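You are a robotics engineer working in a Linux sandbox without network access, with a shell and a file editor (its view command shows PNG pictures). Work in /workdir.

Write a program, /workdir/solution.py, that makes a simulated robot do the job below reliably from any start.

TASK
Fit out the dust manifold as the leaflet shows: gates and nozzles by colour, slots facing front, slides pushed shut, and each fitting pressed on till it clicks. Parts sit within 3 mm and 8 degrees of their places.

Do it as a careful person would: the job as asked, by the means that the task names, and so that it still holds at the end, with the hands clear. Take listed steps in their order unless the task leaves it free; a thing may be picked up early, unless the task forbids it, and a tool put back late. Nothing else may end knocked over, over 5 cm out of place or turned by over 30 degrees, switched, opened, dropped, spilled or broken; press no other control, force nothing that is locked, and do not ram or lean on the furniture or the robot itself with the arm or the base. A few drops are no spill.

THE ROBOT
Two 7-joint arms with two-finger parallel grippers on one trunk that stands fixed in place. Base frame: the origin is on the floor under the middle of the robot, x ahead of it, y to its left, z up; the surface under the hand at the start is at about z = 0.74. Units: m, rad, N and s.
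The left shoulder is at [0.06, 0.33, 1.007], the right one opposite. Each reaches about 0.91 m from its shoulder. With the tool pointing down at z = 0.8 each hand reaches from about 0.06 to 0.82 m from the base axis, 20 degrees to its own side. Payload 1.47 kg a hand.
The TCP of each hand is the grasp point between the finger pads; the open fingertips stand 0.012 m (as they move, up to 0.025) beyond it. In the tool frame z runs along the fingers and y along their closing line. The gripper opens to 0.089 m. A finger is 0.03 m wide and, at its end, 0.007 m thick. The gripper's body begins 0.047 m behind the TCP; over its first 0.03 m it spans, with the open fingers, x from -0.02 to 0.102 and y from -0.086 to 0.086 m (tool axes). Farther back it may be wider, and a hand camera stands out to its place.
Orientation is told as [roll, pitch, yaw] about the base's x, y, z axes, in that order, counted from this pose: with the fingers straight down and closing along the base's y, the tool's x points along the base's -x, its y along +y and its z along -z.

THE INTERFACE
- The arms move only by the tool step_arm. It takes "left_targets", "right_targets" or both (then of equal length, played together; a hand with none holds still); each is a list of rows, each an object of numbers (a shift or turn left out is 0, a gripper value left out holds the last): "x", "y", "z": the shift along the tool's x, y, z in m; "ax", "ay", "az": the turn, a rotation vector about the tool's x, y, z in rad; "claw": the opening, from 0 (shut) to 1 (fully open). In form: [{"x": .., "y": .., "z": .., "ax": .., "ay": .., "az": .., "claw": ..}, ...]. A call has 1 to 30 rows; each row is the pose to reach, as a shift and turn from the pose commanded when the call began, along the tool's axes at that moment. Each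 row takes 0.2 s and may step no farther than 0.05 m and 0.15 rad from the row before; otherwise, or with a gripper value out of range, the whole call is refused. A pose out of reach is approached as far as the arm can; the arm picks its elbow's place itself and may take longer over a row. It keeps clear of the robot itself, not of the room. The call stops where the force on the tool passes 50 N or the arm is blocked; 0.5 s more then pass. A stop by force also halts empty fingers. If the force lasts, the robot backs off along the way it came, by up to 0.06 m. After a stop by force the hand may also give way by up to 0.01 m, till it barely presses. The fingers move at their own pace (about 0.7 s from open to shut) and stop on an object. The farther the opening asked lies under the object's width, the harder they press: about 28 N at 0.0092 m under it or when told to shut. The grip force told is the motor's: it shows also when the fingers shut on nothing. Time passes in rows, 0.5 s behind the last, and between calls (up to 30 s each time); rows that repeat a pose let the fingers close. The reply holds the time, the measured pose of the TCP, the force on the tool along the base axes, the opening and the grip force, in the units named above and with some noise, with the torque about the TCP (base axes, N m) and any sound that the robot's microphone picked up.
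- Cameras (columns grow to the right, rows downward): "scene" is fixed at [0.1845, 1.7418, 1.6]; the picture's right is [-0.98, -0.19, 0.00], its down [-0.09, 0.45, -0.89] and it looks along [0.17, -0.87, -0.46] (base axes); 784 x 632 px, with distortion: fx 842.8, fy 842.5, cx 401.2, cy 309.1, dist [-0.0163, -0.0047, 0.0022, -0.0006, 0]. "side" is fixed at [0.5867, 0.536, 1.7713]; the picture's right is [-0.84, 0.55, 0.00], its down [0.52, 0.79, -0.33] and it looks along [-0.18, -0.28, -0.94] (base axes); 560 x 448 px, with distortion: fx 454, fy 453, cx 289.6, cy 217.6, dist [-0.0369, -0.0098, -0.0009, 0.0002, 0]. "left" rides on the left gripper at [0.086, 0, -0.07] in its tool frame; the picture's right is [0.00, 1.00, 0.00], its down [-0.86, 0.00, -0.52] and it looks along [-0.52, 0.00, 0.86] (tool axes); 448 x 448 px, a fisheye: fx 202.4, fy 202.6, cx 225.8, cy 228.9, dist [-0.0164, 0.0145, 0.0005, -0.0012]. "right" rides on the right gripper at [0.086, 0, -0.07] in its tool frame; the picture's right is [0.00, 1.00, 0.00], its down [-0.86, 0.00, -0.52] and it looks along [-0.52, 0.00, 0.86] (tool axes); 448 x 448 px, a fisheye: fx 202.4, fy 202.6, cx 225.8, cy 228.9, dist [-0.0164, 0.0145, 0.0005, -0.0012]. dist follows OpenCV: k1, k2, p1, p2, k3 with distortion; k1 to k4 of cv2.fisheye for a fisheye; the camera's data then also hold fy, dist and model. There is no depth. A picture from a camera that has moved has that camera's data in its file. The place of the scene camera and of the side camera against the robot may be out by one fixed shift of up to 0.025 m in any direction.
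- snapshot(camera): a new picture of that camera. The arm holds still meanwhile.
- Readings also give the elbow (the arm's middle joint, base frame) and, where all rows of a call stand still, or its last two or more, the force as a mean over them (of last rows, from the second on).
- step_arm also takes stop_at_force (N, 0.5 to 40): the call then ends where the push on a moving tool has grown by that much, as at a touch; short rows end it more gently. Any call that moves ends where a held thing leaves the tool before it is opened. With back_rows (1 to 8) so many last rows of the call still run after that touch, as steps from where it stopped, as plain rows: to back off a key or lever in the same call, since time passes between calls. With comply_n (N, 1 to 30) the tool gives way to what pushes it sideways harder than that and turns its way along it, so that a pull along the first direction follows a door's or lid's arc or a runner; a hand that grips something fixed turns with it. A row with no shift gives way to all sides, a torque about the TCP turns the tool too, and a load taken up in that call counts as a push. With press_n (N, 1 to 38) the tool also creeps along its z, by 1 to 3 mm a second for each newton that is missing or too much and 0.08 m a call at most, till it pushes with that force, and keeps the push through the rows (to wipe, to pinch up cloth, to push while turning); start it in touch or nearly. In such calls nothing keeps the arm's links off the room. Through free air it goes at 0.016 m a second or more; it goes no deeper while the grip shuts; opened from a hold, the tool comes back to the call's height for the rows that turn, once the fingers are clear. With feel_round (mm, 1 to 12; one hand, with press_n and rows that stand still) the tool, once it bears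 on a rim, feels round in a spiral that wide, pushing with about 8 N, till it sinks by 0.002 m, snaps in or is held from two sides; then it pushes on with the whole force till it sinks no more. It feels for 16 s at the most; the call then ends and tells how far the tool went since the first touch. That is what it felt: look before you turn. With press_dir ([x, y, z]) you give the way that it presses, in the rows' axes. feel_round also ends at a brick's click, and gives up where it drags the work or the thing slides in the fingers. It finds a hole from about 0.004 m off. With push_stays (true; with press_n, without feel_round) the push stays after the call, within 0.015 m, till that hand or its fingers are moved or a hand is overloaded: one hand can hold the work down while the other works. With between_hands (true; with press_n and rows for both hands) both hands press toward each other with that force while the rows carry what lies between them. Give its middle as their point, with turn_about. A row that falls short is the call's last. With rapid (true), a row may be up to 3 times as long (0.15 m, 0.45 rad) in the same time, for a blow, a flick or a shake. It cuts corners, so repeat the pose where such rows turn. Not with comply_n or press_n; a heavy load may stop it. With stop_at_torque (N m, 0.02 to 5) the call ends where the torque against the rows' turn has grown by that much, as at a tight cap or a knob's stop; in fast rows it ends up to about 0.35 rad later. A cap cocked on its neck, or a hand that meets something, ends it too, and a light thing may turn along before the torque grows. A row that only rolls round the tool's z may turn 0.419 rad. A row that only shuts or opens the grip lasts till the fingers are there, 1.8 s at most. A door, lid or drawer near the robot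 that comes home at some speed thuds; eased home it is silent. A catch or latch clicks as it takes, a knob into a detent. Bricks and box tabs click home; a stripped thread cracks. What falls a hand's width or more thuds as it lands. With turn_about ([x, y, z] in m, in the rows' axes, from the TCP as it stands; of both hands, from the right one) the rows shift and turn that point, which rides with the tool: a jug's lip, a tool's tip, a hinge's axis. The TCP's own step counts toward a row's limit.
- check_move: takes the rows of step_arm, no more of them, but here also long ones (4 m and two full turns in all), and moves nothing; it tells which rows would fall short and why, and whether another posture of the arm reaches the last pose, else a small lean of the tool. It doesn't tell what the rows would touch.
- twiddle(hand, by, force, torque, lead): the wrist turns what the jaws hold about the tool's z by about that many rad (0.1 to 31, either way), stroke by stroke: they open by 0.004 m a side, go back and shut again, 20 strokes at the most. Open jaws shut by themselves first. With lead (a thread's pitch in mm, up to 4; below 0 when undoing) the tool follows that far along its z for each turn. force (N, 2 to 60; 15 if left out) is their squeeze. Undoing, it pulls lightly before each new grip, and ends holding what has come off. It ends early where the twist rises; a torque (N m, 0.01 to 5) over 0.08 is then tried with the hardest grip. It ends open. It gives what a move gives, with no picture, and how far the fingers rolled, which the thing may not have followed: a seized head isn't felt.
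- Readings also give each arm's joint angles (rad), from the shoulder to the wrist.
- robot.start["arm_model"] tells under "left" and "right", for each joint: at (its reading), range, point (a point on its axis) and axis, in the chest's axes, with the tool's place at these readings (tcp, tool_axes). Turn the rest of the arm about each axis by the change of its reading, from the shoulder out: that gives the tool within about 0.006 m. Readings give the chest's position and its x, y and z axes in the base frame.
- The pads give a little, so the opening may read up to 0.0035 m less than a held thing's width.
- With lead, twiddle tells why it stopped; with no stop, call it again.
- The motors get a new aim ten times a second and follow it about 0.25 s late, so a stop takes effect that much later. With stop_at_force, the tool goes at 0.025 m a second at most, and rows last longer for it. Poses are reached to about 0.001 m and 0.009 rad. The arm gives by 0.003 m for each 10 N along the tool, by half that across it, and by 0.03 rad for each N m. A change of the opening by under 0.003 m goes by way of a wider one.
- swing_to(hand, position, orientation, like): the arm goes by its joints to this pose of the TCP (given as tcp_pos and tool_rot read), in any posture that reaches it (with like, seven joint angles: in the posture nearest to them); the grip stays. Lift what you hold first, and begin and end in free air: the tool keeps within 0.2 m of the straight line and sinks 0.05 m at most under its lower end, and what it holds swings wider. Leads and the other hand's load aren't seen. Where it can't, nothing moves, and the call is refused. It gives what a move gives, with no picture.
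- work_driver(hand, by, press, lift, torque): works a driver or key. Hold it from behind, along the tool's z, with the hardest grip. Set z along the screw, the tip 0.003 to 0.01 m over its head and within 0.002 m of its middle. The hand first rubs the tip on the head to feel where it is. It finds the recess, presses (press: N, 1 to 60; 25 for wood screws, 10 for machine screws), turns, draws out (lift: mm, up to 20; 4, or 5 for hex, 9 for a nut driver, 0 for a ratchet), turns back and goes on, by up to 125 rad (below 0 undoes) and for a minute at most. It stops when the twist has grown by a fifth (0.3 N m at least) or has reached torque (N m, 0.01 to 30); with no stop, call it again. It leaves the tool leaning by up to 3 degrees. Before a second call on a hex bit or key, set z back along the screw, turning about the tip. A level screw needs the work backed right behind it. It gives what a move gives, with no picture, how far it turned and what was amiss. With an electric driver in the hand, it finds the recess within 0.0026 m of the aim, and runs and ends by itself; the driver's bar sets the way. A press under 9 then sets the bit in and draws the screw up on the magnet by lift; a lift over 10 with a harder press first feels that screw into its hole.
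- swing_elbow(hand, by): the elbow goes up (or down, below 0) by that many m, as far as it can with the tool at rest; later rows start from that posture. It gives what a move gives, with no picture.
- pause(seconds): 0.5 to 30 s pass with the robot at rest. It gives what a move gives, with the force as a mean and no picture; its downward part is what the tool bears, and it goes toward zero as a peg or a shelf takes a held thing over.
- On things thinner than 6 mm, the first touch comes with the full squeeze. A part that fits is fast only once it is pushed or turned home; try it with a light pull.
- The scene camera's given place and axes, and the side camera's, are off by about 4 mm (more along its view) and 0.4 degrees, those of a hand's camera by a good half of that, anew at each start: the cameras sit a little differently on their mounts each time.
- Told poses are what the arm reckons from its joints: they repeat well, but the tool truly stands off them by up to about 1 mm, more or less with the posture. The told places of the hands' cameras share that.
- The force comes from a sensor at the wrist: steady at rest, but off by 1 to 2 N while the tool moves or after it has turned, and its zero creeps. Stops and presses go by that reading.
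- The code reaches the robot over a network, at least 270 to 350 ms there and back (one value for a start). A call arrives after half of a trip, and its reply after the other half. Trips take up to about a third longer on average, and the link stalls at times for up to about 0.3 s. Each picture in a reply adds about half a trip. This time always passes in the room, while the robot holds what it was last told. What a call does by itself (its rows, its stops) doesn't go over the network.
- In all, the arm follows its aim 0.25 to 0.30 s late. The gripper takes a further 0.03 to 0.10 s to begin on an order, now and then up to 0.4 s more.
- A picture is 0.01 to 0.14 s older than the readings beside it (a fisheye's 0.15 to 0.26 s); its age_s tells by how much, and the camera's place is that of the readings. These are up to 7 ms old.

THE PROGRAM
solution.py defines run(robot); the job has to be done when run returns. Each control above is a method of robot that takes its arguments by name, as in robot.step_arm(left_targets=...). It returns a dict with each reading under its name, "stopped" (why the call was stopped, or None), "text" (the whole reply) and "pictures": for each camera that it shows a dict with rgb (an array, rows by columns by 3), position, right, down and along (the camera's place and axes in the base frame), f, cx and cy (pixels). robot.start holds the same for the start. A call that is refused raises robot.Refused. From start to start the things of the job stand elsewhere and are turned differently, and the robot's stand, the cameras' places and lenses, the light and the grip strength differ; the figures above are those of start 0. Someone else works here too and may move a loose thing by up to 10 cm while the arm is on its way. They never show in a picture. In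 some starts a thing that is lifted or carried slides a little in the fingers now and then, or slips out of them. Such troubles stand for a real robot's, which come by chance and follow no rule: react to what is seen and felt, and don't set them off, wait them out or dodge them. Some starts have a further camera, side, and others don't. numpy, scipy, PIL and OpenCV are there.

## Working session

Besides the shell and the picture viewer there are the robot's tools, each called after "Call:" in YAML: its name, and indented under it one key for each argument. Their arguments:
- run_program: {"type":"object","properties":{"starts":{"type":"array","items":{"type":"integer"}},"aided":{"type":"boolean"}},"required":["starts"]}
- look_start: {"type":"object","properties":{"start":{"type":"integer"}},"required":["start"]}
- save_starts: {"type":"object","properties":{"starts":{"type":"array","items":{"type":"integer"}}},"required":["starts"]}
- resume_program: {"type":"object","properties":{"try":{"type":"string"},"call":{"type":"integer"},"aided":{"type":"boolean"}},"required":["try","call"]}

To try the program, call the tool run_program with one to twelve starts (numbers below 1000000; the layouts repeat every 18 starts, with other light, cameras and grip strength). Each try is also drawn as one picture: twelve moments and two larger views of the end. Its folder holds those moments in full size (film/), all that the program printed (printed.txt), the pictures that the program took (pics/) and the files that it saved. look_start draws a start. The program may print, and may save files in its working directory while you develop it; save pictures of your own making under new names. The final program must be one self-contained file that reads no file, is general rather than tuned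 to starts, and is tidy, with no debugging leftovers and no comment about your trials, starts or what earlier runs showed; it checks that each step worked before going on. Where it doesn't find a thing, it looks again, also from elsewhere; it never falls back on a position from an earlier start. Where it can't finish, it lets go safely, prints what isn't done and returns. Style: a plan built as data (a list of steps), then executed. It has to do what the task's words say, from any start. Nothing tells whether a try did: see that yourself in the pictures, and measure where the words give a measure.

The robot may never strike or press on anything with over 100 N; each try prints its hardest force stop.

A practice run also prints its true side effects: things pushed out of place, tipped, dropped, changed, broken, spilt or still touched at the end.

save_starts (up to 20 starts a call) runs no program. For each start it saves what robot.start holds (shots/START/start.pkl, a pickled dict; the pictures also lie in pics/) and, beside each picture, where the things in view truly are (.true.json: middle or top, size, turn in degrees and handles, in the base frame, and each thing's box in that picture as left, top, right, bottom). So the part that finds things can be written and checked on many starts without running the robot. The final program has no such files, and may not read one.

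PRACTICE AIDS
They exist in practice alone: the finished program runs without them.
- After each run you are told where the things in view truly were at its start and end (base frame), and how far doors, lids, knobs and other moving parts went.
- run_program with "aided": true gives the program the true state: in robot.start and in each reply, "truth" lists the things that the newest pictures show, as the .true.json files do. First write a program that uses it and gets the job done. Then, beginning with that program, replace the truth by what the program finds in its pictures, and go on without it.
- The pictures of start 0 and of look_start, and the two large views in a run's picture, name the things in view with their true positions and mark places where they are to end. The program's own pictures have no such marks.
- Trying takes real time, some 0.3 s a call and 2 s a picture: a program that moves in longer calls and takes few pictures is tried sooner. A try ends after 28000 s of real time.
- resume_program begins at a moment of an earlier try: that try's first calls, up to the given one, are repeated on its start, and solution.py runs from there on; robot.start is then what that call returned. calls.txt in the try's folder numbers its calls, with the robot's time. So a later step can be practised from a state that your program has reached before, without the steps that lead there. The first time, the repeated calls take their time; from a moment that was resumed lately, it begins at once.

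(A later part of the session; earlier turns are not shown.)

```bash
        with contextlib.suppress(Setback, self.robot.Refused):
            if arm.load:
                self.put_down()
        with contextlib.suppress(Setback, self.robot.Refused):
            if part := arm.load:
                for _ in range(4):
                    if arm.feel(-Z, 0.1, 5, 0.004):
                        break
                part.known = False
                self.let_go(part.width)
        self.robot.pause(seconds=1.5)


# ---------------------------------------------------------------- fitting

class Fitter(Handler):
    def line_up(self, part, spin):
        """Brings the held part before its seat, measures both, and returns the tool's pose at the seat."""
        arm, world = self.arm, self.world
        stand = moved(part.goal @ spin, world.manifold.T[:3, :3] @ part.standoff) @ inv(arm.grip)
        if norm(between(arm.aim, stand)[0]) < 0.02:
            arm.go(stand)
        else:
            self.travel(arm, stand if arm.spare(stand) > 0.008 else arm.within_reach(stand))
        view = arm.view()
        world.sight_manifold(view)
        self.sight_load(view)
        tool = part.goal @ spin @ inv(arm.grip)
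        release = moved(tool, -part.short * part.goal[:3, :3] @ part.way)
        if clearance(world.obstacles([part]), release, hand_boxes(part.width)) < 0.5 * MM:
            raise Setback(f"the {part.name} has slid too far in the fingers")
        return tool

    def press_on(self, name):
        part = self.world.parts[name]
        if not part.fitted:
            spin = self.fetch(part)
            if not any(self.press_home(part, self.line_up(part, spin)) for _ in range(3)):
                raise Setback(f"the {name} did not click")
            part.T, part.fitted = part.goal, True
            self.let_go(part.width)
        self.arm.set_gap(OPEN)
        self.check_seat(self.arm.view(), part)

    def press_home(self, part, tool):
        """Presses the held part on till it clicks; where it does not, draws it off again."""
        arm, way, run_up = self.arm, part.goal[:3, :3] @ part.way, part.depth + 0.006

        def left():
            return between(arm.T, tool)[0] @ way

        entry = moved(tool, -run_up * way)
        arm.go(moved(entry, max(arm.aim[2, 3] - entry[2, 3], 0) * Z), entry, stride=0.02)
        arm.feel(way, run_up, 7)
        for force in (14, 18, 24):
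            log(" left", left() * 1e3, between(arm.T, tool)[0] * 1e3, arm.heard)
            if arm.clicked and left() < part.depth / 2:
                return True
            if left() < part.depth - 0.006:
                arm.press(way, force)
            elif force == 14:
                arm.press(way, force, feel_round=4)
        log(" left", left() * 1e3, arm.heard)
        if left() < part.depth / 2 and (arm.clicked or (left() < 2 * MM and arm.feel(-way, 0.004, 8, 0.001))):
            return True
        arm.go(moved(arm.aim, (left() - run_up) * way), stride=0.005)
        return False

    def slide_in(self, name):
        part = self.world.parts[name]
        if not part.fitted:
            spin = self.fetch(part)
            tries = (0, 0), (0, -1.2), (0, 1.2), (1, 0), (-1, 0), (0, -2.4), (0, 2.4)
            if not any(self.enter_slot(part, moved(self.line_up(part, spin), (0, y * MM, z * MM))) for y, z in tries):
                raise Setback(f"the {name} did not go into its slot")
            part.T, part.fitted = part.goal @ pose(between(part.goal, part.T)[0] @ part.goal[:3, 0] * X), True
            self.let_go(part.width)
        self.push_shut(part)
        self.check_seat(self.arm.view(), part)

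    def enter_slot(self, part, tool):
        """Feeds the held slide into its slot; where it does not go in, draws it back."""
        arm, way, run_up = self.arm, part.goal[:3, 0], part.depth + 0.004

        def left():
            return between(arm.T, tool)[0] @ way

        arm.go(moved(tool, -run_up * way), stride=0.01)
        arm.feel(way, 0.011, 3.5, 0.001)
        log(" enter", between(arm.T, tool)[0] * 1e3, between(arm.T, tool)[1] / DEG, bool(arm.stopped))
        for _ in range(2):
            if part.short + 0.003 < left() < part.depth - 0.004:
                arm.feel(way, left() - part.short, 6)
        if left() < part.short + 0.008:
            return True
        arm.go(moved(arm.aim, (left() - run_up) * way), stride=0.005)
        return False

    def push_shut(self, part):
        """Pushes a slide's tab against its gate with the fingertips."""
        gap, way = 0.016, part.goal[:3, 0]
        run_up = between(part.T, part.goal)[0] @ way + 0.014
        tab, corner = pose((-29.5 * MM - run_up, 0, -6 * MM)), pose(np.array([15.5, 0, -fingertip(gap)]) * MM)
        poses = [part.goal @ tab @ rot(-lean * Y) @ DOWN @ corner for lean in np.arange(0.1, 0.8, 0.1)]
        self.take_stand([(arm, T, arm.strain(backed(moved(T, run_up * way), 0.05)))
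                         for arm in self.arms for T in poses], gap, 0.005)
        arm = self.arm
        start = arm.aim
        for _ in range(3):
            left = run_up - between(start, arm.T)[0] @ way
            if left > 1.5 * MM:
                arm.feel(way, left + 0.003, 6)
        arm.press(way, 7)
        log(" pushed", (run_up - between(start, arm.T)[0] @ way) * 1e3)
        part.T = part.goal
        arm.go(moved(arm.aim, -0.008 * way))
        arm.go(backed(arm.aim, 0.05), gap=OPEN)

    def check_seat(self, view, part):
        """Measures a part that has been put on, and objects if it is not at its seat."""
        part.fitted = False
        self.world.sight_manifold(view)
        freedom = play(0.5 + 3 * abs(part.way), (0.2, 0.2, 3), part.goal)
        score, T = self.world.judge(view, part, part.goal, freedom)
        shift, turn = between(part.goal, T)
        log("SEATED", part.name, score, shift * 1e3, turn / DEG)
        part.known = part.fitted = score > 0.5
        if not part.fitted:
            raise Setback(f"the {part.name} is not on its seat")
        part.T = moved(part.goal, turn=turn * Z * isinstance(part, Gate))


E
cat > src/h_plan.py <<'E'
# ---------------------------------------------------------------- the plan

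Step = collections.namedtuple("Step", "text action arguments")
COLOURS = ("red", "yellow", "blue")
ATTEMPTS = 5


def make_plan():
    """The steps in the leaflet's order."""
    plan = [Step("find the manifold and the parts", Fitter.survey, ())]
    plan += [Step(f"press on the {c} gate, slot to the front", Fitter.press_on, (f"{c} gate",)) for c in COLOURS]
    plan += [Step(f"shut the {c} gate with a slide", Fitter.slide_in, (f"{c} gate's slide",)) for c in COLOURS]
    plan += [Step(f"press on the {c} nozzle", Fitter.press_on, (f"{c} nozzle",)) for c in COLOURS]
    plan += [Step(f"press on the {name}", Fitter.press_on, (name,)) for name in ("end cap", "hose cuff")]
    return plan + [Step("take the hands clear", Fitter.park, ())]


def carry_out(fitter, step):
    for _ in range(ATTEMPTS):
        try:
            step.action(fitter, *step.arguments)
            return True
        except (Setback, fitter.robot.Refused) as trouble:
            print(f"{step.text}: {trouble}")
            fitter.recover()
    return False


def run(robot):
    fitter, plan = Fitter(robot), make_plan()
    for k, step in enumerate(plan):
        if not carry_out(fitter, step):
            print("Not done: " + "; ".join(later.text for later in plan[k:]))
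            with contextlib.suppress(Setback, robot.Refused):
                fitter.park()
            return
    print("The manifold is fitted out.")
E
python - <<'E'
s=open('/workdir/src/f_arm.py').read()
s=s.replace('''        self.mount = inv(self.T) @ camera
''','''        self.mount = inv(self.T) @ camera
        self.parking = self.join(np.r_[self.shoulder + (0.24, 0.25 * self.sign, 0.045), 0, 0, 0, 1.2])
''').replace('''        if self.load:
            self.load.T''','''        self.clicked = "snap" in self.heard or "click" in self.heard
        if self.load:
            self.load.T''')
open('/workdir/src/f_arm.py','w').write(s)
s=open('/workdir/src/d_view.py').read()
s=s.replace('''        self.rgb, self.T, self.hand = picture["rgb"]''','''        self.picture, self.rgb, self.T, self.hand = picture, picture["rgb"]''')
open('/workdir/src/d_view.py','w').write(s)
E
cat >> rec.py <<'E'
np.set_printoptions(precision=2,suppress=True,linewidth=200)
_LOG=[];_print=print
def log(*a):
    _LOG.append(f'{len(_REC.log)-1} '+' '.join(f'{x:.2f}' if isinstance(x,(float,np.floating)) else '['+' '.join(f'{v:.2f}'.rstrip('0').rstrip('.') if abs(v)<1 else f'{v:.1f}' for v in x)+']' if isinstance(x,np.ndarray) else str(x) for x in a))
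    open('dev.txt','a').write(_LOG[-1]+'\n')
def print(*a):
    log('PRINT',*a);_print(len(_REC.log)-1,*[str(x)[-330:] for x in a])
E
sed -i 's/_tb.print_exc();//' rec.py
cat > build.py <<'E'
import glob,sys,re,ast
s=''.join(open(f).read() for f in sorted(glob.glob('src/*.py')))
if sys.argv[1]=='dev':s+=''.join(open(f).read() for f in sys.argv[2:])+open('rec.py').read()
else:
    s=re.sub(r'\n *if [^\n]*:\n +log\([^\n]*\)(?=\n( *)\S|\n\n)',lambda m:'' if m.group(1) is None or len(m.group(1))<=len(re.match(r'\n( *)',m.group(0)).group(1)) else m.group(0),s)
    s=re.sub(r'\n +log\([^\n]*\)(?=\n)','',s)
ast.parse(s);open('solution.py','w').write(s)
E
python build.py dev && cat > t8.py <<'E'
from dv import *
VERB[0]=1
for run in ['006_start4','006_start0']:
    L=loadlog(run);rb=types.SimpleNamespace(start=L[0][2],check_move=lambda **k:'ok');F=Fitter(rb);W=F.world
    O=pickle.load(open(f'v/{run}.pkl','rb'));vs=[o[1] for o in O]
    for v in vs:v.pixels=np.dstack(np.indices(v.rgb.shape[:2])[::-1])
    W.find_manifold(vs[:2]);W.find_leaflet(vs[:2]);t=time.time()
    for v in vs:W.observe(v)
    print('t',time.time()-t)
    for st in make_plan()[1:-1]:
        p=W.parts[st.arguments[0]];t=time.time()
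        h=F.choose(p,p.grasps,p.T@p.spins,p.goal@pose(-p.short*p.way)@p.spins)
        if not h:print('relay');h=F.choose(p,p.grasps,p.T@p.spins,*F.table_goals(p))
        print(p.name,'%.1f'%(time.time()-t),*err(p,O[0][3])[1:],p.votes);p.T=p.goal;p.fitted=True
E
python t8.py 2>&1 | cut -c1-140
```

```text
Traceback (most recent call last):
  File "/workdir/t8.py", line 1, in <module>
    from dv import *
  File "/workdir/dv.py", line 4, in <module>
    for f in sorted(glob.glob('src/*.py')):exec(compile(open(f).read(),f,'exec'))
                                           ~~~~^^^^^^^^^^^^^^^^^^^^^^^^^^^^^^^^^^
  File "src/g_job.py", line 139, in <module>
    Handling = collections.namedtuple("Handling", "arm grasp width spin goal")
               ^^^^^^^^^^^
NameError: name 'collections' is not defined. Did you forget to import 'collections'?
```

```bash
cd /workdir && ls && wc -l src/*.py && cat src/a_base.py src/b_mesh.py src/c_shapes.py
```

```text
build.py
cam0.py
d1.py
d2.py
d3.py
d_view_old.py
dims.py
dims2.py
dv.py
ex1.py
ld.py
ld2.py
lg.py
lib0.py
mont.py
pics
rec.py
runs
shots
solution.py
src
start0
t1.py
t2.py
t3.py
t4.py
t5.py
t6.py
t7.py
t8.py
tr.py
v
   75 src/a_base.py
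   69 src/b_mesh.py
  103 src/c_shapes.py
  266 src/d_view.py
  191 src/e1_parts.py
  221 src/e2_world.py
  157 src/f_arm.py
  429 src/g_job.py
   37 src/h_plan.py
 1548 total
"""Fits out the dust manifold: gates, slides, nozzles, end cap and hose cuff."""
import functools
import itertools

import cv2
import numpy as np
from scipy.ndimage import gaussian_filter1d
from scipy.spatial import ConvexHull, cKDTree
from scipy.spatial.transform import Rotation

MM = 1e-3
DEG = np.pi / 180
X, Y, Z = np.eye(3)
inv = np.linalg.inv
norm = np.linalg.norm


# ---------------------------------------------------------------- poses

def pose(shift=(0, 0, 0), turn=(0, 0, 0)):
    """A 4x4 pose from a shift and a rotation vector."""
    T = np.eye(4)
    T[:3, :3] = Rotation.from_rotvec(turn).as_matrix()
    T[:3, 3] = shift
    return T


def rot(turn):
    return pose(turn=turn)


def apply(T, points):
    return np.asarray(points) @ T[:3, :3].T + T[:3, 3]


def moved(T, shift=(0, 0, 0), turn=(0, 0, 0)):
    """T shifted, and turned about its own origin, along the base axes."""
    out = pose(T[:3, 3] + shift, turn)
    out[:3, :3] = out[:3, :3] @ T[:3, :3]
    return out


def between(A, B):
    """The shift and turn for which moved(A, shift, turn) is B."""
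    return B[:3, 3] - A[:3, 3], Rotation.from_matrix(B[:3, :3] @ A[:3, :3].T).as_rotvec()


def unit(v):
    return v / (norm(v, axis=-1, keepdims=True) + 1e-12)


def wrap(angle):
    return (angle + np.pi) % (2 * np.pi) - np.pi


def heading(v):
    return np.arctan2(v[1], v[0])


def grid(x, y, z):
    return np.stack(np.broadcast_arrays(x, y, z), -1)


def backed(T, distance):
    """A tool pose drawn back along its fingers."""
    return T @ pose(-distance * Z)


DOWN = np.diag([-1.0, 1.0, -1.0, 1.0])


def tool_pose(reply, side):
    turn = Rotation.from_euler("xyz", reply[side + "_tool_rot"]).as_rotvec()
    return pose(reply[side + "_tcp_pos"], turn) @ DOWN

# ---------------------------------------------------------------- shapes

TABLE, RED, YELLOW, BLUE, GREEN, WHITE, BLACK, WOOD, VAGUE = range(9)
SHADED = 16                  # added to a material for the inside of a bore


class Shape:
    """A mesh of quads, each of one material, made of lofts."""

    def __init__(self, fine=True):
        self.sides, self.pitch = (48, 6.283) if fine else (16, 21)
        self.verts = np.zeros((0, 3))
        self.quads = np.zeros((0, 4), int)
        self.edges = np.zeros((0, 4), int)   # two vertices, two faces
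        self.paint = np.zeros(0, int)

    def loft(self, paint, profile, place=np.eye(4)):
        """Adds a solid from rings (z, size[, material from here on]) in mm.

        A size is a radius or the half sides of a rectangle. The profile
        runs upward on the outside and downward in a bore."""
        angles = np.arange(self.sides) * 2 * np.pi / self.sides
        circle = np.c_[np.cos(angles), np.sin(angles)]
        square = np.clip(np.arcsin(circle) * 4 / np.pi, -1, 1)
        rings, paints = [], []
        for z, size, *change in profile:
            ring = np.c_[(square if np.ndim(size) else circle) * size, np.full(self.sides, z)]
            if rings:
                last = rings[-1]
                n = max(1, int(np.ceil(norm(ring - last, axis=1).max() / self.pitch)))
                rings += [last + (ring - last) * i / n for i in range(1, n)]
                paints += [paint] * n
            rings.append(ring)
            paint = change[0] if change else paint
        v = len(self.verts) + np.arange(len(rings) * self.sides).reshape(-1, self.sides)
        f = len(self.quads) + np.arange(len(paints) * self.sides).reshape(-1, self.sides)
        w = np.roll(v, -1, 1)

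        def table(*columns):
            return np.stack(columns, -1).reshape(-1, 4)

        self.verts = np.vstack([self.verts, apply(place, np.vstack(rings) * MM)])
        self.quads = np.vstack([self.quads, table(v[:-1], w[:-1], w[1:], v[1:])])
        self.edges = np.vstack([self.edges, table(v[1:-1], w[1:-1], f[:-1], f[1:]),
                                table(v[:-1], v[1:], f, np.roll(f, 1, 1))])
        self.paint = np.r_[self.paint, np.repeat(paints, self.sides)]
        corners = self.verts[self.quads]
        self.centres = corners.mean(1)
        self.normals = unit(np.cross(corners[:, 2] - corners[:, 0], corners[:, 3] - corners[:, 1]))
        return self

    def box(self, paint, lo, hi, place=np.eye(4)):
        lo, hi = np.minimum(lo, hi), np.maximum(lo, hi)
        half, mid = (hi - lo)[:2] / 2, (hi + lo) / 2 * (MM, MM, 0)
        return self.loft(paint, [(lo[2], 0), (lo[2], half), (hi[2], half), (hi[2], 0)], place @ pose(mid))

    def cloud(self):
        """Points all over the surface, a few millimetres apart."""
        return self.verts[np.unique(np.round(self.verts / 0.0037), axis=0, return_index=True)[1]]

    def outline(self, eye):
        """Ends of the edges that may bound a material as seen from eye, and their faces."""
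        front = ((eye - self.centres) * self.normals).sum(1) > 0
        a, b, f, g = self.edges.T
        keep = (front[f] != front[g]) | (front[f] & (self.paint[f] != self.paint[g]))
        return self.verts[a[keep]], self.verts[b[keep]], np.where(front[f], f, g)[keep]


BENCH = 0.74                 # height of the table
PITCH = 95.3                 # between the ports, mm
PIPE = 42                    # height of the pipe's axis, mm


def manifold_shape():
    """The pipe lies along y, the red port toward +y; the front is -x."""
    def sleeve(a, b):
        return [(a, 26.5, WHITE), (a + 1.5, 28), (b - 1.5, 28), (b, 26.5, VAGUE)]

    profile = [(-152, 20), (-172, 20, GREEN), (-172, 21), (-170.5, 22.4), (-150, 22.4, VAGUE),
               *sleeve(-150, -139), (-139, 25, GREEN)]
    for y in (-PITCH, 0, PITCH):
        profile += [(y - 33, 25, VAGUE), *sleeve(y - 33, y + 33), (y + 33, 25, GREEN)]
    profile += [(139, 25, VAGUE), *sleeve(139, 150), (150, 22.4, GREEN), (170.5, 22.4), (172, 21),
                (172, 20, VAGUE), (152, 20)]
    shape = Shape().loft(VAGUE, profile, pose(PIPE * MM * Z, -90 * DEG * X))
    for y, colour in ((-PITCH, BLUE), (0, YELLOW), (PITCH, RED)):
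        shape.loft(WHITE, [(52, 24.5), (76, 24.5, colour), (76, 25), (88, 25), (88, 24.5, WHITE), (91.3, 24.5),
                           (92, 23.8), (92, 21.4), (91.2, 20.6, WHITE + SHADED), (76, 20.6, VAGUE), (70, 20.6),
                           (70, 0)], pose(y * MM * Y))
    for y in (-47, 47):
        shape.box(VAGUE, (-46, y - 10, 0), (46, y + 10, 28))
    return shape


def leaflet_shape():
    """The sheet leans back from its lower edge, toward +x, on a stand."""
    shape = Shape()
    for y in range(-210, 210, 105):
        shape.box(WHITE, (0, y, 0), (1, y + 105, 297), rot(27 * DEG * Y))
    return shape.box(VAGUE, (70, -200, 0), (193, 200, 110)).box(VAGUE, (10, -200, 0), (70, 200, 3))


@functools.lru_cache
def rest_shape(fine=True):
    """The rails run along x."""
    shape = Shape(fine).box(WOOD, (-35, -17, 0), (35, 17, 6))
    return shape.box(WOOD, (-35, -30, 0), (35, -17, 12)).box(WOOD, (-35, 17, 0), (35, 30, 12))


# The parts have their origin in the middle. All but the slide go on along their -z.

def gate_shape(colour, fine=True):
    """The slot is in the face toward -x."""
    plate = (29, 28)
    return Shape(fine).loft(colour, [
        (-25, 17.3), (-25, 18.7), (-23.5, 20), (-7, 20), (-7, plate), (7, plate), (7, 20), (23.5, 20), (25, 18.7),
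        (25, 17.3, colour + SHADED), (15, 17.3, VAGUE), (-25, 17.3)])


def slide_shape(fine=True):
    """The tab is at -x and points up."""
    return Shape(fine).box(BLACK, (-29.5, -22, -11), (-23.5, 22, 11)).box(WHITE, (-23.5, -22, -11), (29.5, 22, -9))


def nozzle_shape(colour, neck, top, fine=True):
    return Shape(fine).loft(colour, [
        (-top, 20.5), (-top, 24), (18.5 - top, 24), (31 - top, neck), (top - 3, neck), (top, neck - 1.4),
        (top, neck - 3.4, colour + SHADED), (top - 10, neck - 3.4, VAGUE), (-top, 20.5)])


def cap_shape(fine=True):
    return Shape(fine).loft(VAGUE, [(9, 0), (9, 22.8), (-4, 22.8, WHITE + SHADED), (-14, 22.8, WHITE), (-14, 27),
                                    (11.5, 27), (13.7, 24), (13.7, 0)])


def cuff_shape(fine=True):
    return Shape(fine).loft(BLACK, [(-26, 23.5), (-26, 25.7), (-25, 26.7), (25, 27), (26, 26), (26, 20, VAGUE),
                                    (-4, 20), (-4, 23.5), (-26, 23.5)])


def fingertip(gap):
    """How far the fingers reach beyond the TCP, in mm: they swing on links."""
    return np.sqrt(55 ** 2 - (gap * 500 - 9) ** 2) - 31.84


def hand_shape(gap, paint=VAGUE, margin=1.0):
    """The hand as its own camera sees it."""
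    g, tip, m = gap * 500, fingertip(gap) + margin, margin
    shape = Shape()
    for k in (-1, 1):
        shape.box(paint, (-14.15 - m, k * (g + 0.05), tip - 30), (14.15 + m, k * (g + 1.6), tip - 0.2))
        shape.box(paint, (-15.5 - m, k * (g + 1.6), tip - 30), (15.5 + m, k * (g + 7.7 + m), tip))
    shape.sides = 16
    for k in (-1, 1):
        shape.box(VAGUE, (-16, k * g, tip - 45), (16, k * (g + 12), tip - 30))
        shape.box(VAGUE, (-11, k * (g + 7), tip - 45), (11, k * (g + 13), tip - 7))
        shape.box(VAGUE, (-19, k * (g + 2), -75), (19, k * (g + 38), tip - 36))
    return shape.box(VAGUE, (-38, -55, -110), (38, 55, -58))


@functools.lru_cache(64)
def hand_boxes(gap):
    """Corners of the boxes that the hand fills: fingers, knuckles, body, wrist and camera."""
    g, tip = gap * 500, fingertip(gap) + 1.5
    finger = np.array([[(-15.5, g, tip - 40), (15.5, g + 7.7, tip)], [(-11, g, tip - 40), (11, g + 13, tip - 8)],
                       [(-17, g, -60), (17, g + 24, tip - 37)], [(-18, g, -90), (18, g + 42, tip - 48)]])
    rest = [[(-20, -45, -80), (20, 45, -47)], [(-40, -54, -160), (40, 54, -60)], [(-60, -60, -300), (60, 60, -150)],
            [(60, -24, -100), (104, 24, -48)], [(30, -12, -160), (90, 12, -80)]]
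    return np.sort(np.concatenate([finger, finger * (1, -1, 1), rest]), axis=1) * MM
```

```bash
cd /workdir && cat src/d_view.py
```

```text
# ---------------------------------------------------------------- pictures

# Typical colours of the materials, as log ratios to the table's.
TINTS = np.zeros((2 * SHADED, 3))
TINTS[:VAGUE] = np.log(np.array([
    (140, 105, 85), (165, 42, 36), (195, 150, 25), (42, 72, 145), (52, 128, 102),
    (205, 198, 195), (44, 41, 40), (200, 175, 152)]) / (140, 105, 85))
TINTS[SHADED:] = TINTS[:SHADED] - 0.6
# Two axes of hue and a subdued one of brightness, so that shadows count for little.
FEATURES = np.array([(1, -1, 0), (0.5, 0.5, -1), (0.1, 0.1, 0.1)]).T
# How well a pixel's label (column) bears out a material (row).
ALIKE = np.eye(2 * SHADED, VAGUE + 1, dtype=np.float32)
ALIKE[WHITE, WOOD] = ALIKE[WOOD, WHITE] = 0.8
ALIKE[WHITE, BLACK] = ALIKE[BLACK, WHITE] = ALIKE[BLACK, WOOD] = ALIKE[WOOD, BLACK] = 0.4
ALIKE[VAGUE:] = 0.85
FIELD = 1.04                 # usable angle off a hand camera's axis


class View:
    """A hand camera's picture, with the camera's pose T and the hand in it."""

    def __init__(self, picture, T, hand):
        self.picture, self.rgb, self.T, self.hand = picture, picture["rgb"].astype(np.float32), T, hand
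        self.focal = np.array([picture["f"], picture["fy"]])
        self.centre = np.array([picture["cx"], picture["cy"]])
        self.dist = np.r_[np.asarray(picture["dist"])[::-1], 1]
        self.pixels = np.dstack(np.indices(self.rgb.shape[:2])[::-1])

    @property
    def eye(self):
        return self.T[:3, 3]

    def project(self, points):
        q = (points - self.eye) @ self.T[:3, :3]
        r = np.hypot(q[..., 0], q[..., 1]) + 1e-12
        angle = np.minimum(np.arctan2(r, q[..., 2]), 1.6)
        return q[..., :2] * (angle * np.polyval(self.dist, angle ** 2) / r)[..., None] * self.focal + self.centre

    def rays(self, pixels):
        q = (pixels - self.centre) / self.focal
        angles = np.linspace(0, 1.6, 400)
        angle = np.interp(norm(q, axis=-1, keepdims=True), angles * np.polyval(self.dist, angles ** 2), angles)
        return np.concatenate([unit(q) * np.sin(angle), np.cos(angle)], -1) @ self.T[:3, :3].T

    def on_level(self, pixels, z):
        rays = self.rays(pixels)
        return self.eye + rays * (z - self.eye[2]) / np.minimum(rays[..., 2:], -1e-3)

    def shows(self, pixels):
        return norm((pixels - self.centre) / self.focal, axis=-1) < FIELD

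    def free(self):
        """The pixels that the hand does not cover."""
        hand = Drawing(self, []).covers(self.hand, self.pixels)
        hand |= np.maximum.accumulate(hand & (self.pixels[..., 1] > self.centre[1] + 0.4 * self.focal[1]))
        return self.shows(self.pixels) & (cv2.dilate(np.uint8(hand), disc(3)) == 0)

    def labels(self):
        """The material of each pixel, judged against the colour of the table around it."""
        seen = np.log(cv2.GaussianBlur(self.rgb, (0, 0), 0.7) + 2) @ FEATURES
        brown = (self.shows(self.pixels) & (self.rays(self.pixels)[..., 2] < -0.55)
                 & (abs(seen[..., :2] - (0.33, 0.45)) < (0.2, 0.33)).all(2) & (self.rgb.max(2) > 45))
        if brown.sum() < 500:
            return np.full(brown.shape, VAGUE)
        seen -= np.median(seen[brown], 0)
        bare = (norm(seen[..., :2], axis=2) < 0.08) * 1.0
        red, yellow, light = np.moveaxis(seen, 2, 0)
        light = light - cv2.blur(light * bare, (81, 81)) / (cv2.blur(bare, (81, 81)) + 0.02)
        grey = -red - yellow
        rules = {RED: red > 0.33, YELLOW: yellow > 0.35, BLUE: yellow < np.minimum(1.15 * red, -0.56),
                 GREEN: red < -0.42, BLACK: light < np.minimum(grey - 0.36, 0), WHITE: grey > 0.4, WOOD: grey > 0.14}
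        return np.select(list(rules.values()), list(rules), TABLE)


def lookup(image, pixels):
    u, v = np.moveaxis(np.round(pixels).astype(int), -1, 0)
    return image[v.clip(0, image.shape[0] - 1), u.clip(0, image.shape[1] - 1)]


def fill(image, corners, depth, values):
    """Paints quads from the farthest to the nearest."""
    order = np.argsort(-depth)
    for quad, value in zip(np.round(corners[order] * 16).astype(np.int32), values[order].tolist()):
        cv2.fillConvexPoly(image, quad, value, cv2.LINE_8, 4)
    return image


class Drawing:
    """What a view should show of some bodies and of the hand, all over or just around those in focus."""

    def __init__(self, view, bodies, focus=()):
        self.bodies = list(dict.fromkeys([*bodies, view.hand]))
        faces = [body.faces(view) for body in self.bodies]
        corners, depth, paint = map(np.concatenate, zip(*faces))
        owner = np.repeat(np.arange(len(faces)), [len(f[0]) for f in faces])
        self.paint, self.owner, self.depth = np.r_[paint, TABLE], np.r_[owner, -1], np.r_[depth, 9.0]
        wanted = np.arange(len(depth))
        if focus:
            box = np.concatenate([body.faces(view)[0][:, 0] for body in focus])
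            wanted = wanted[((corners[:, 0] > box.min(0, initial=1e4) - 40)
                             & (corners[:, 0] < box.max(0, initial=-1e4) + 40)).all(1)]
        self.image = fill(np.full(np.multiply(view.rgb.shape[:2], 2), -1, np.int32),
                          2 * corners[wanted], depth[wanted], wanted)

    def face(self, pixels):
        return lookup(self.image, 2 * pixels)

    def covers(self, body, pixels):
        return self.owner[self.face(pixels)] == self.bodies.index(body)


class Body:
    def __init__(self, shape, T=np.eye(4)):
        self.shape, self.T = shape, T
        self.drawn = None, None

    @property
    def place(self):
        return self.T[:3, 3]

    @property
    def found(self):
        return self.place[2] > BENCH / 2

    def faces(self, view):
        """Corner pixels, distance and material of the quads that face the camera."""
        key = self.T.tobytes() + view.T.tobytes()
        if key != self.drawn[0]:
            shape = self.shape
            to_eye = apply(inv(self.T), view.eye) - shape.centres
            pixels = view.project(apply(self.T, shape.verts))
            near = norm((pixels - view.centre) / view.focal, axis=1) < FIELD + 0.25
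            keep = near[shape.quads].all(1) & ((to_eye * shape.normals).sum(1) > 0)
            self.drawn = key, (pixels[shape.quads[keep]], norm(to_eye[keep], axis=1), shape.paint[keep])
        return self.drawn[1]


class Outline:
    """Points of a body where a view should show one material meeting another."""

    def __init__(self, view, body, drawing):
        self.view, self.body = view, body
        eye = apply(inv(body.T), view.eye)
        a, b, face = body.shape.outline(eye)
        a, b, face = np.r_[a, b], np.r_[b, a], np.r_[face, face]
        self.points = 0.75 * a + 0.25 * b
        self.along = unit(b - a)
        out = np.cross(self.along, self.points - eye)
        self.along *= np.sign(((self.points - body.shape.centres[face]) * out).sum(1))[:, None]
        at, _, normal = self.in_picture()
        probes = at + normal * np.array([-2.2, -0.9, 0.9, 2.2])[:, None, None]
        seen, own = drawing.paint[drawing.face(probes)], body.shape.paint[face]
        ahead = norm(self.points - eye, axis=1) - drawing.depth[drawing.face(probes[1:3])].min(0)
        keep = (view.shows(at) & drawing.covers(body, probes[1]) & (ahead < 0.012)
                & (seen[0] == own) & (seen[1] == own) & (seen[2] != own) & (seen[3] == seen[2])
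                & (own != VAGUE) & (seen[2] != VAGUE))
        length = norm(view.project(apply(body.T, a)) - view.project(apply(body.T, b)), axis=1) / 2
        self.points, self.along, self.length = self.points[keep], self.along[keep], length[keep].clip(0, 4)
        self.step = ((TINTS[seen[2]] - TINTS[own]) @ FEATURES)[keep]

    def pixels(self, points):
        return self.view.project(apply(self.body.T, points))

    def in_picture(self):
        """Pixels, tangents and outward normals."""
        at = self.pixels(self.points)
        tangent = unit(self.pixels(self.points + 1e-4 * self.along) - at)
        return at, tangent, tangent[:, ::-1] * (1, -1)

    def match(self, radius):
        """How far out along its normal each edge is found, and how clearly (0 to 1)."""
        at, tangent, normal = self.in_picture()
        s = np.arange(-radius - 3, radius + 3.1, 0.5)
        grid = (at[:, None, None] + normal[:, None, None] * s[:, None, None]
                + tangent[:, None, None] * np.array([-1.2, 0, 1.2])[:, None])
        grid = grid.reshape(len(at), -1, 2).astype(np.float32)
        cut = cv2.remap(self.view.rgb, grid, None, cv2.INTER_CUBIC).reshape(len(at), len(s), 3, 3).mean(2).clip(0)

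        def slope(values):
            return 2 * gaussian_filter1d(values, 1.6, axis=1, order=1, mode="nearest")

        change = slope(cut) / (gaussian_filter1d(cut, 6, axis=1, mode="nearest") + 6)
        fit = (change @ FEATURES * self.step[:, None]).sum(2) / (self.step ** 2).sum(1)[:, None]
        peak = (fit > np.roll(fit, 1, 1)) & (fit >= np.roll(fit, -1, 1)) & (abs(s) <= radius + 1)
        score = peak * np.minimum(fit, 0.25) * np.exp(-0.5 * (s / (radius + 1)) ** 2)
        i, j = np.arange(len(at)), score.argmax(1)
        clear = np.clip((fit[i, j] - 0.03) / 0.08, 0, 1) * (score[i, j] > 0)
        # Blur mixes light linearly, so the exact place comes from linear colours.
        steep = slope((cut / 255) ** 2.2)
        steep = (steep * unit(steep[i, j])[:, None]).sum(2)
        j = np.where(abs(s - s[j, None]) <= 2, steep, -1).argmax(1).clip(1, len(s) - 2)
        a, b, c = steep[i, j - 1], steep[i, j], steep[i, j + 1]
        offset = s[j] + np.clip(0.25 * (a - c) / np.minimum(a - 2 * b + c, -1e-9), -0.5, 0.5)
        return offset, clear * (b >= a) * (b >= c)



def adjust(sights, count, arrange, others=(), radii=(6, 3, 2)):
    """Finds the numbers for which outlines lie on the edges in the pictures.

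    sights holds pairs of a view and the bodies in it. arrange sets the poses
    from count numbers, each likely within 1 of 0. Returns the share of the
    outlines that lies on edges."""
    x, quality = np.zeros(count), 0
    for radius in radii:
        outlines = []
        for view, bodies in sights:
            drawing = Drawing(view, [*bodies, *others], bodies)
            outlines += [o for o in (Outline(view, body, drawing) for body in bodies) if len(o.points) > 2]
        if not outlines:
            return 0
        at, _, normal, offset, clear, length, share = map(np.concatenate, zip(*(
            (*o.in_picture(), *o.match(radius), o.length, o.length / (o.length.sum() + 150)) for o in outlines)))
        J = np.zeros((count, len(at)))
        for row, nudge in zip(J, 1e-3 * np.eye(count)):
            arrange(x + nudge)
            row[:] = ((np.vstack([o.pixels(o.points) for o in outlines]) - at) * normal).sum(1) / 1e-3
        # Errors along an outline go together: a long one counts for little more than a short one.
        weight = 200 * clear * share / (1 + (3 * offset / radius) ** 2)
        x = x + np.linalg.solve(np.eye(count) + J * weight @ J.T, J @ (weight * offset) - x)
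        arrange(x)
        quality = np.average(clear / (1 + offset ** 2), weights=length)
    return quality


def refine(views, group, freedom, others=(), radii=(6, 3, 2)):
    """Fits bodies as one to the views. Each row of freedom is a likely shift and turn of the first body."""
    start = group[0].T
    places = [inv(start) @ body.T for body in group]

    def arrange(x):
        for body, place in zip(group, places):
            body.T = moved(start, *(x @ freedom).reshape(2, 3)) @ place

    return adjust([(view, group) for view in views], len(freedom), arrange, others, radii)


def play(shift, turn, frame=np.eye(4)):
    """A freedom for refine: so many mm and degrees along and about a frame's axes."""
    return np.diag(np.r_[np.multiply(shift, MM), np.multiply(turn, DEG)]) @ np.kron(np.eye(2), frame[:3, :3].T)


def agreement(view, bodies, others):
    """How well the colours bear out the bodies where they are, and what share of them is in sight."""
    points = np.vstack([view.project(apply(body.T, body.shape.cloud)) for body in bodies])
    lo, hi = (points.min(0) - 10).clip(0).astype(int), (points.max(0) + 10).clip(0).astype(int)
    window = np.s_[lo[1]:hi[1], lo[0]:hi[0]]
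    if not view.shows(points).any():
        return 0, 0
    drawing, pixels, labels = Drawing(view, [*bodies, *others], bodies), view.pixels[window], view.labels[window]
    face, shown = drawing.face(pixels), view.shows(pixels)
    paint, own = drawing.paint[face], np.isin(drawing.owner[face], range(len(bodies))).astype(np.uint8)
    inside = (cv2.erode(own, disc(1)) > 0) & shown
    around = (cv2.dilate(own, disc(9)) > cv2.dilate(own, disc(2))) & shown & (paint == TABLE)
    spill = np.isin(labels[around], paint[inside]).sum()
    seen = view.shows(points) & np.isin(drawing.owner[drawing.face(points)], range(-1, len(bodies)))
    return ALIKE[paint[inside], labels[inside]].sum() / (inside.sum() + spill + 1), seen.mean()


def disc(radius):
    return cv2.getStructuringElement(cv2.MORPH_ELLIPSE, (2 * radius + 1,) * 2)
```

```bash
cd /workdir && cat src/e1_parts.py
```

```text
# ---------------------------------------------------------------- parts

def clearance(points, T, boxes):
    """The distance from boxes in the frame T to the nearest of the points, 0.03 at most."""
    lo, hi = boxes[:, :1], boxes[:, 1:]
    points = (points - T[:3, 3]) @ T[:3, :3]
    points = points[((points > lo.min(0) - 0.03) & (points < hi.max(0) + 0.03)).all(1)]
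    gaps = np.maximum(np.maximum(lo - points, points - hi), 0)
    return np.sqrt(np.einsum("ijk,ijk->ij", gaps, gaps).min(initial=0.03 ** 2))


def headroom(poses, boxes):
    """The height of the boxes' lowest corner over the table, for each pose."""
    up = poses[..., None, 2, :3]
    return np.minimum(up * boxes[:, 0], up * boxes[:, 1]).sum(-1).min(-1) + poses[..., 2, 3] - BENCH


class Part(Body):
    """A loose part, with what is known of it."""

    lies = [0 * Y]               # turns (degrees) in which it can lie, the usual one first
    spins = np.array([rot(k * 15 * DEG * Z) for k in range(24)])     # turns that make no difference
    twins = [np.eye(4)]          # turns that keep its outline but not its use
    holds = []                   # closing axis, width (mm), point between the pads (mm), and a cost
    way = -Z                     # along which it goes on
    depth = 18 * MM              # how far it goes on
    short = 0                    # how far before its seat the fingers let go
    standoff = (-0.05, 0, 0.033)     # from its seat to where the camera sees both it and the seat
    rest = None                  # the cradle that it may lie on

    def __init__(self, name, make, base, seat):
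        super().__init__(make(), seat)
        self.name, self.sketch, self.base, self.seat = name, make(fine=False), base, seat
        self.colours = [c for c in np.unique(self.shape.paint) if c < VAGUE]
        self.known = self.fitted = self.cradled = self.handled = False
        self.range = np.inf      # from how near it was last measured
        self.votes = np.zeros(len(self.twins))
        self.width = 0           # between the fingers

    @property
    def goal(self):
        return self.base.T @ self.seat

    def lying(self, lie):
        """Its pose on the table in one of its lies."""
        T = rot(lie * DEG)
        return moved(T, (BENCH - apply(T, self.shape.verts)[:, 2].min()) * Z)

    def grasps(self):
        """Tool poses in the part's frame, their widths and their costs."""
        found = []
        for (axis, width, point, cost), side, tilt, across, inset in itertools.product(
                self.holds, (1, -1), range(0, 360, 10), (0, -9, 9), (12, 8, 5)):
            G = (pose(np.multiply(point, MM), tilt * DEG * axis) @ rot((heading(side * axis) - 90 * DEG) * Z)
                 @ DOWN @ pose((across * MM, 0, (inset - fingertip(width * MM)) * MM)))
            if clearance(self.shape.cloud[::2], G, hand_boxes((width + 8) * MM)) > 3 * MM:
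                found.append((G, width * MM, cost + self.blind(G) + abs(across) / 30 + (12 - inset) ** 2 / 100))
        return [np.array(column) for column in zip(*found)]

    def blind(self, G):
        """The cost of a grasp from which the hand's camera cannot guide the part."""
        return 0

    def clarity(self, eye):
        """From 0 to 1: how well the mark that tells it from its twins shows from eye (its frame, mm)."""
        return 0

    def mark(self, eye, brightness):
        """Above 0 where the mark is there, below 0 where it is not."""
        return 0

    def vote(self, view, others):
        """Weighs the twins by a view, and turns to the likeliest."""
        drawing = Drawing(view, [self, *others], [self])

        def brightness(points):
            """Mean log brightness along each row of points, as far as they are in sight."""
            pixels = view.project(apply(T, points * MM))
            seen = (view.shows(pixels) & drawing.covers(self, pixels)).mean(0) > 0.7
            value = np.log(cv2.remap(view.rgb.sum(2), pixels.astype(np.float32), None, cv2.INTER_LINEAR) + 6)
            return value[:, seen].mean(1) if seen.mean() > 0.5 else np.full(len(points), np.nan)

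        for k, twin in enumerate(self.twins):
            T = self.T @ twin
            eye = apply(inv(T), view.eye) / MM
            if self.clarity(eye) > 0:
                self.votes[k] += self.clarity(eye) * np.clip(np.nan_to_num(self.mark(eye, brightness)), -1, 1)
        best = self.votes.argmax()
        self.T, self.votes = self.T @ self.twins[best], np.roll(self.votes, -best)

    @property
    def likely_twins(self):
        return [twin for twin, votes in zip(self.twins, self.votes) if votes > self.votes[0] - 0.7]


class Gate(Part):
    lies = [0 * Y, 66 * Y, 90 * Y]
    spins = np.array([np.eye(4)])
    twins = [rot(k * 90 * DEG * Z) for k in range(4)]
    holds = [(Y, 56, (0, 0, 0), 0), (X, 58, (0, 0, 0), 0.3)]

    def __init__(self, name, colour, manifold, y):
        super().__init__(name, functools.partial(gate_shape, colour), manifold, pose((0, y * MM, 99 * MM)))

    def clarity(self, eye):
        eye = eye + 29 * X
        slot_in_pixels = -808 * eye[0] / norm(eye[::2]) / norm(eye)
        return np.clip((slot_in_pixels - 1.5) / 0.6, 0, 1)

    def mark(self, eye, brightness):
        """The slot is a narrow dark line across the face."""
        row = brightness(grid(-29, np.linspace(-18, 18, 19), np.linspace(-7, 7, 29)[:, None] * np.sign(eye[2])))
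        foot, below, line, above = (row[i:i + 6] for i in (1, 6, 12, 19))
        return ((np.minimum(below, above) - line - np.maximum(foot - below, 0)).max() - 0.08) / 0.06


class Slide(Part):
    lies = [0 * Y, -90 * Y, -159 * Y, 90 * X, -90 * X]
    spins = np.array([np.eye(4)])
    holds = [(Y, 44, (-27.5, 0, 1.5), 0), (X, 6, (-26.5, 0, 6), 3),
             (X, 6, (-26.5, 14, 5), 3), (X, 6, (-26.5, -14, 5), 3)]
    way, depth, short, standoff = X, 53 * MM, 19 * MM, (-0.068, 0, 0)

    def __init__(self, name, gate):
        super().__init__(name, slide_shape, gate, pose((-5.5 * MM, 0, 9.5 * MM)))

    def blind(self, G):
        return 2.5 * (G[0, 0] > 0.01)


class Nozzle(Part):
    def __init__(self, name, colour, gate, neck, height):
        top = height / 2
        super().__init__(name, functools.partial(nozzle_shape, colour, neck, top), gate, pose((7 + top) * MM * Z))
        self.lies = [0 * Y, (90 + np.arctan2(24 - neck, height - 21.5) / DEG) * Y, 180 * Y]
        self.holds = [(Y, 48, (0, 0, 14 - top), 0), (Y, 2 * neck, (0, 0, top - 8), 1.2)]


class EndPiece(Part):
    lies = [90 * Y, 0 * Y]
    twins = [np.eye(4), rot(np.pi * X)]
    depth = 22 * MM

    def __init__(self, name, make, manifold, y):
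        seat = pose((0, y * MM, PIPE * MM), np.sign(y) * 90 * DEG * Z) @ rot(90 * DEG * Y)
        super().__init__(name, make, manifold, seat)
        self.standoff = (0, np.sign(y) * 0.015, 0.072)
        self.rest = Body(rest_shape())

    @staticmethod
    def rest_under(T):
        return pose((*T[:2, 3], BENCH), heading(T[:3, 2]) * Z)


class Cap(EndPiece):
    holds = [(Y, 54, (0, 0, 6), 0), (Y, 54, (0, 0, -4), 0.3)]

    def clarity(self, eye):
        return np.clip((abs(unit(eye)[2]) - 0.15) / 0.15, 0, 1)

    def mark(self, eye, brightness):
        """The mouth is much darker than the side; the closed end is not."""
        end, row, angles = np.sign(eye[2]), np.linspace(-10, 10, 7), heading(eye) + np.linspace(-0.7, 0.7, 7)
        side = brightness(grid(26 * np.cos(angles), 26 * np.sin(angles), row[:, None]))
        return end * (0.85 - side.mean() + brightness(grid(row, row[:, None], 14 * end)).mean()) / 0.4


class Cuff(EndPiece):
    holds = [(Y, 54, (0, 0, 3), 0), (Y, 54, (0, 0, -12), 0.3), (Y, 54, (0, 0, 12), 0.3)]

    def clarity(self, eye):
        return np.clip((0.55 - abs(unit(eye)[2] - 0.15)) / 0.3, 0, 1) * (norm(eye) < 260)

    def mark(self, eye, brightness):
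        """A dark seam runs round it where the socket ends, short of the middle."""
        angles = heading(eye) + np.linspace(-0.7, 0.7, 31)
        row = brightness(grid(25.5 * np.cos(angles), 25.5 * np.sin(angles), np.linspace(-14, 14, 57)[:, None]))
        dip = gaussian_filter1d(row, 5, mode="nearest") - row
        return (dip[18:25].max() - dip[32:39].max()) / 0.05


def make_parts(manifold):
    parts = [Cap("end cap", cap_shape, manifold, 164.3), Cuff("hose cuff", cuff_shape, manifold, -176)]
    for name, colour, y, neck, height in (("red", RED, PITCH, 14, 58), ("yellow", YELLOW, 0, 17, 54),
                                          ("blue", BLUE, -PITCH, 19, 50)):
        gate = Gate(f"{name} gate", colour, manifold, y)
        parts += [gate, Slide(f"{name} gate's slide", gate), Nozzle(f"{name} nozzle", colour, gate, neck, height)]
    return {part.name: part for part in parts}
```

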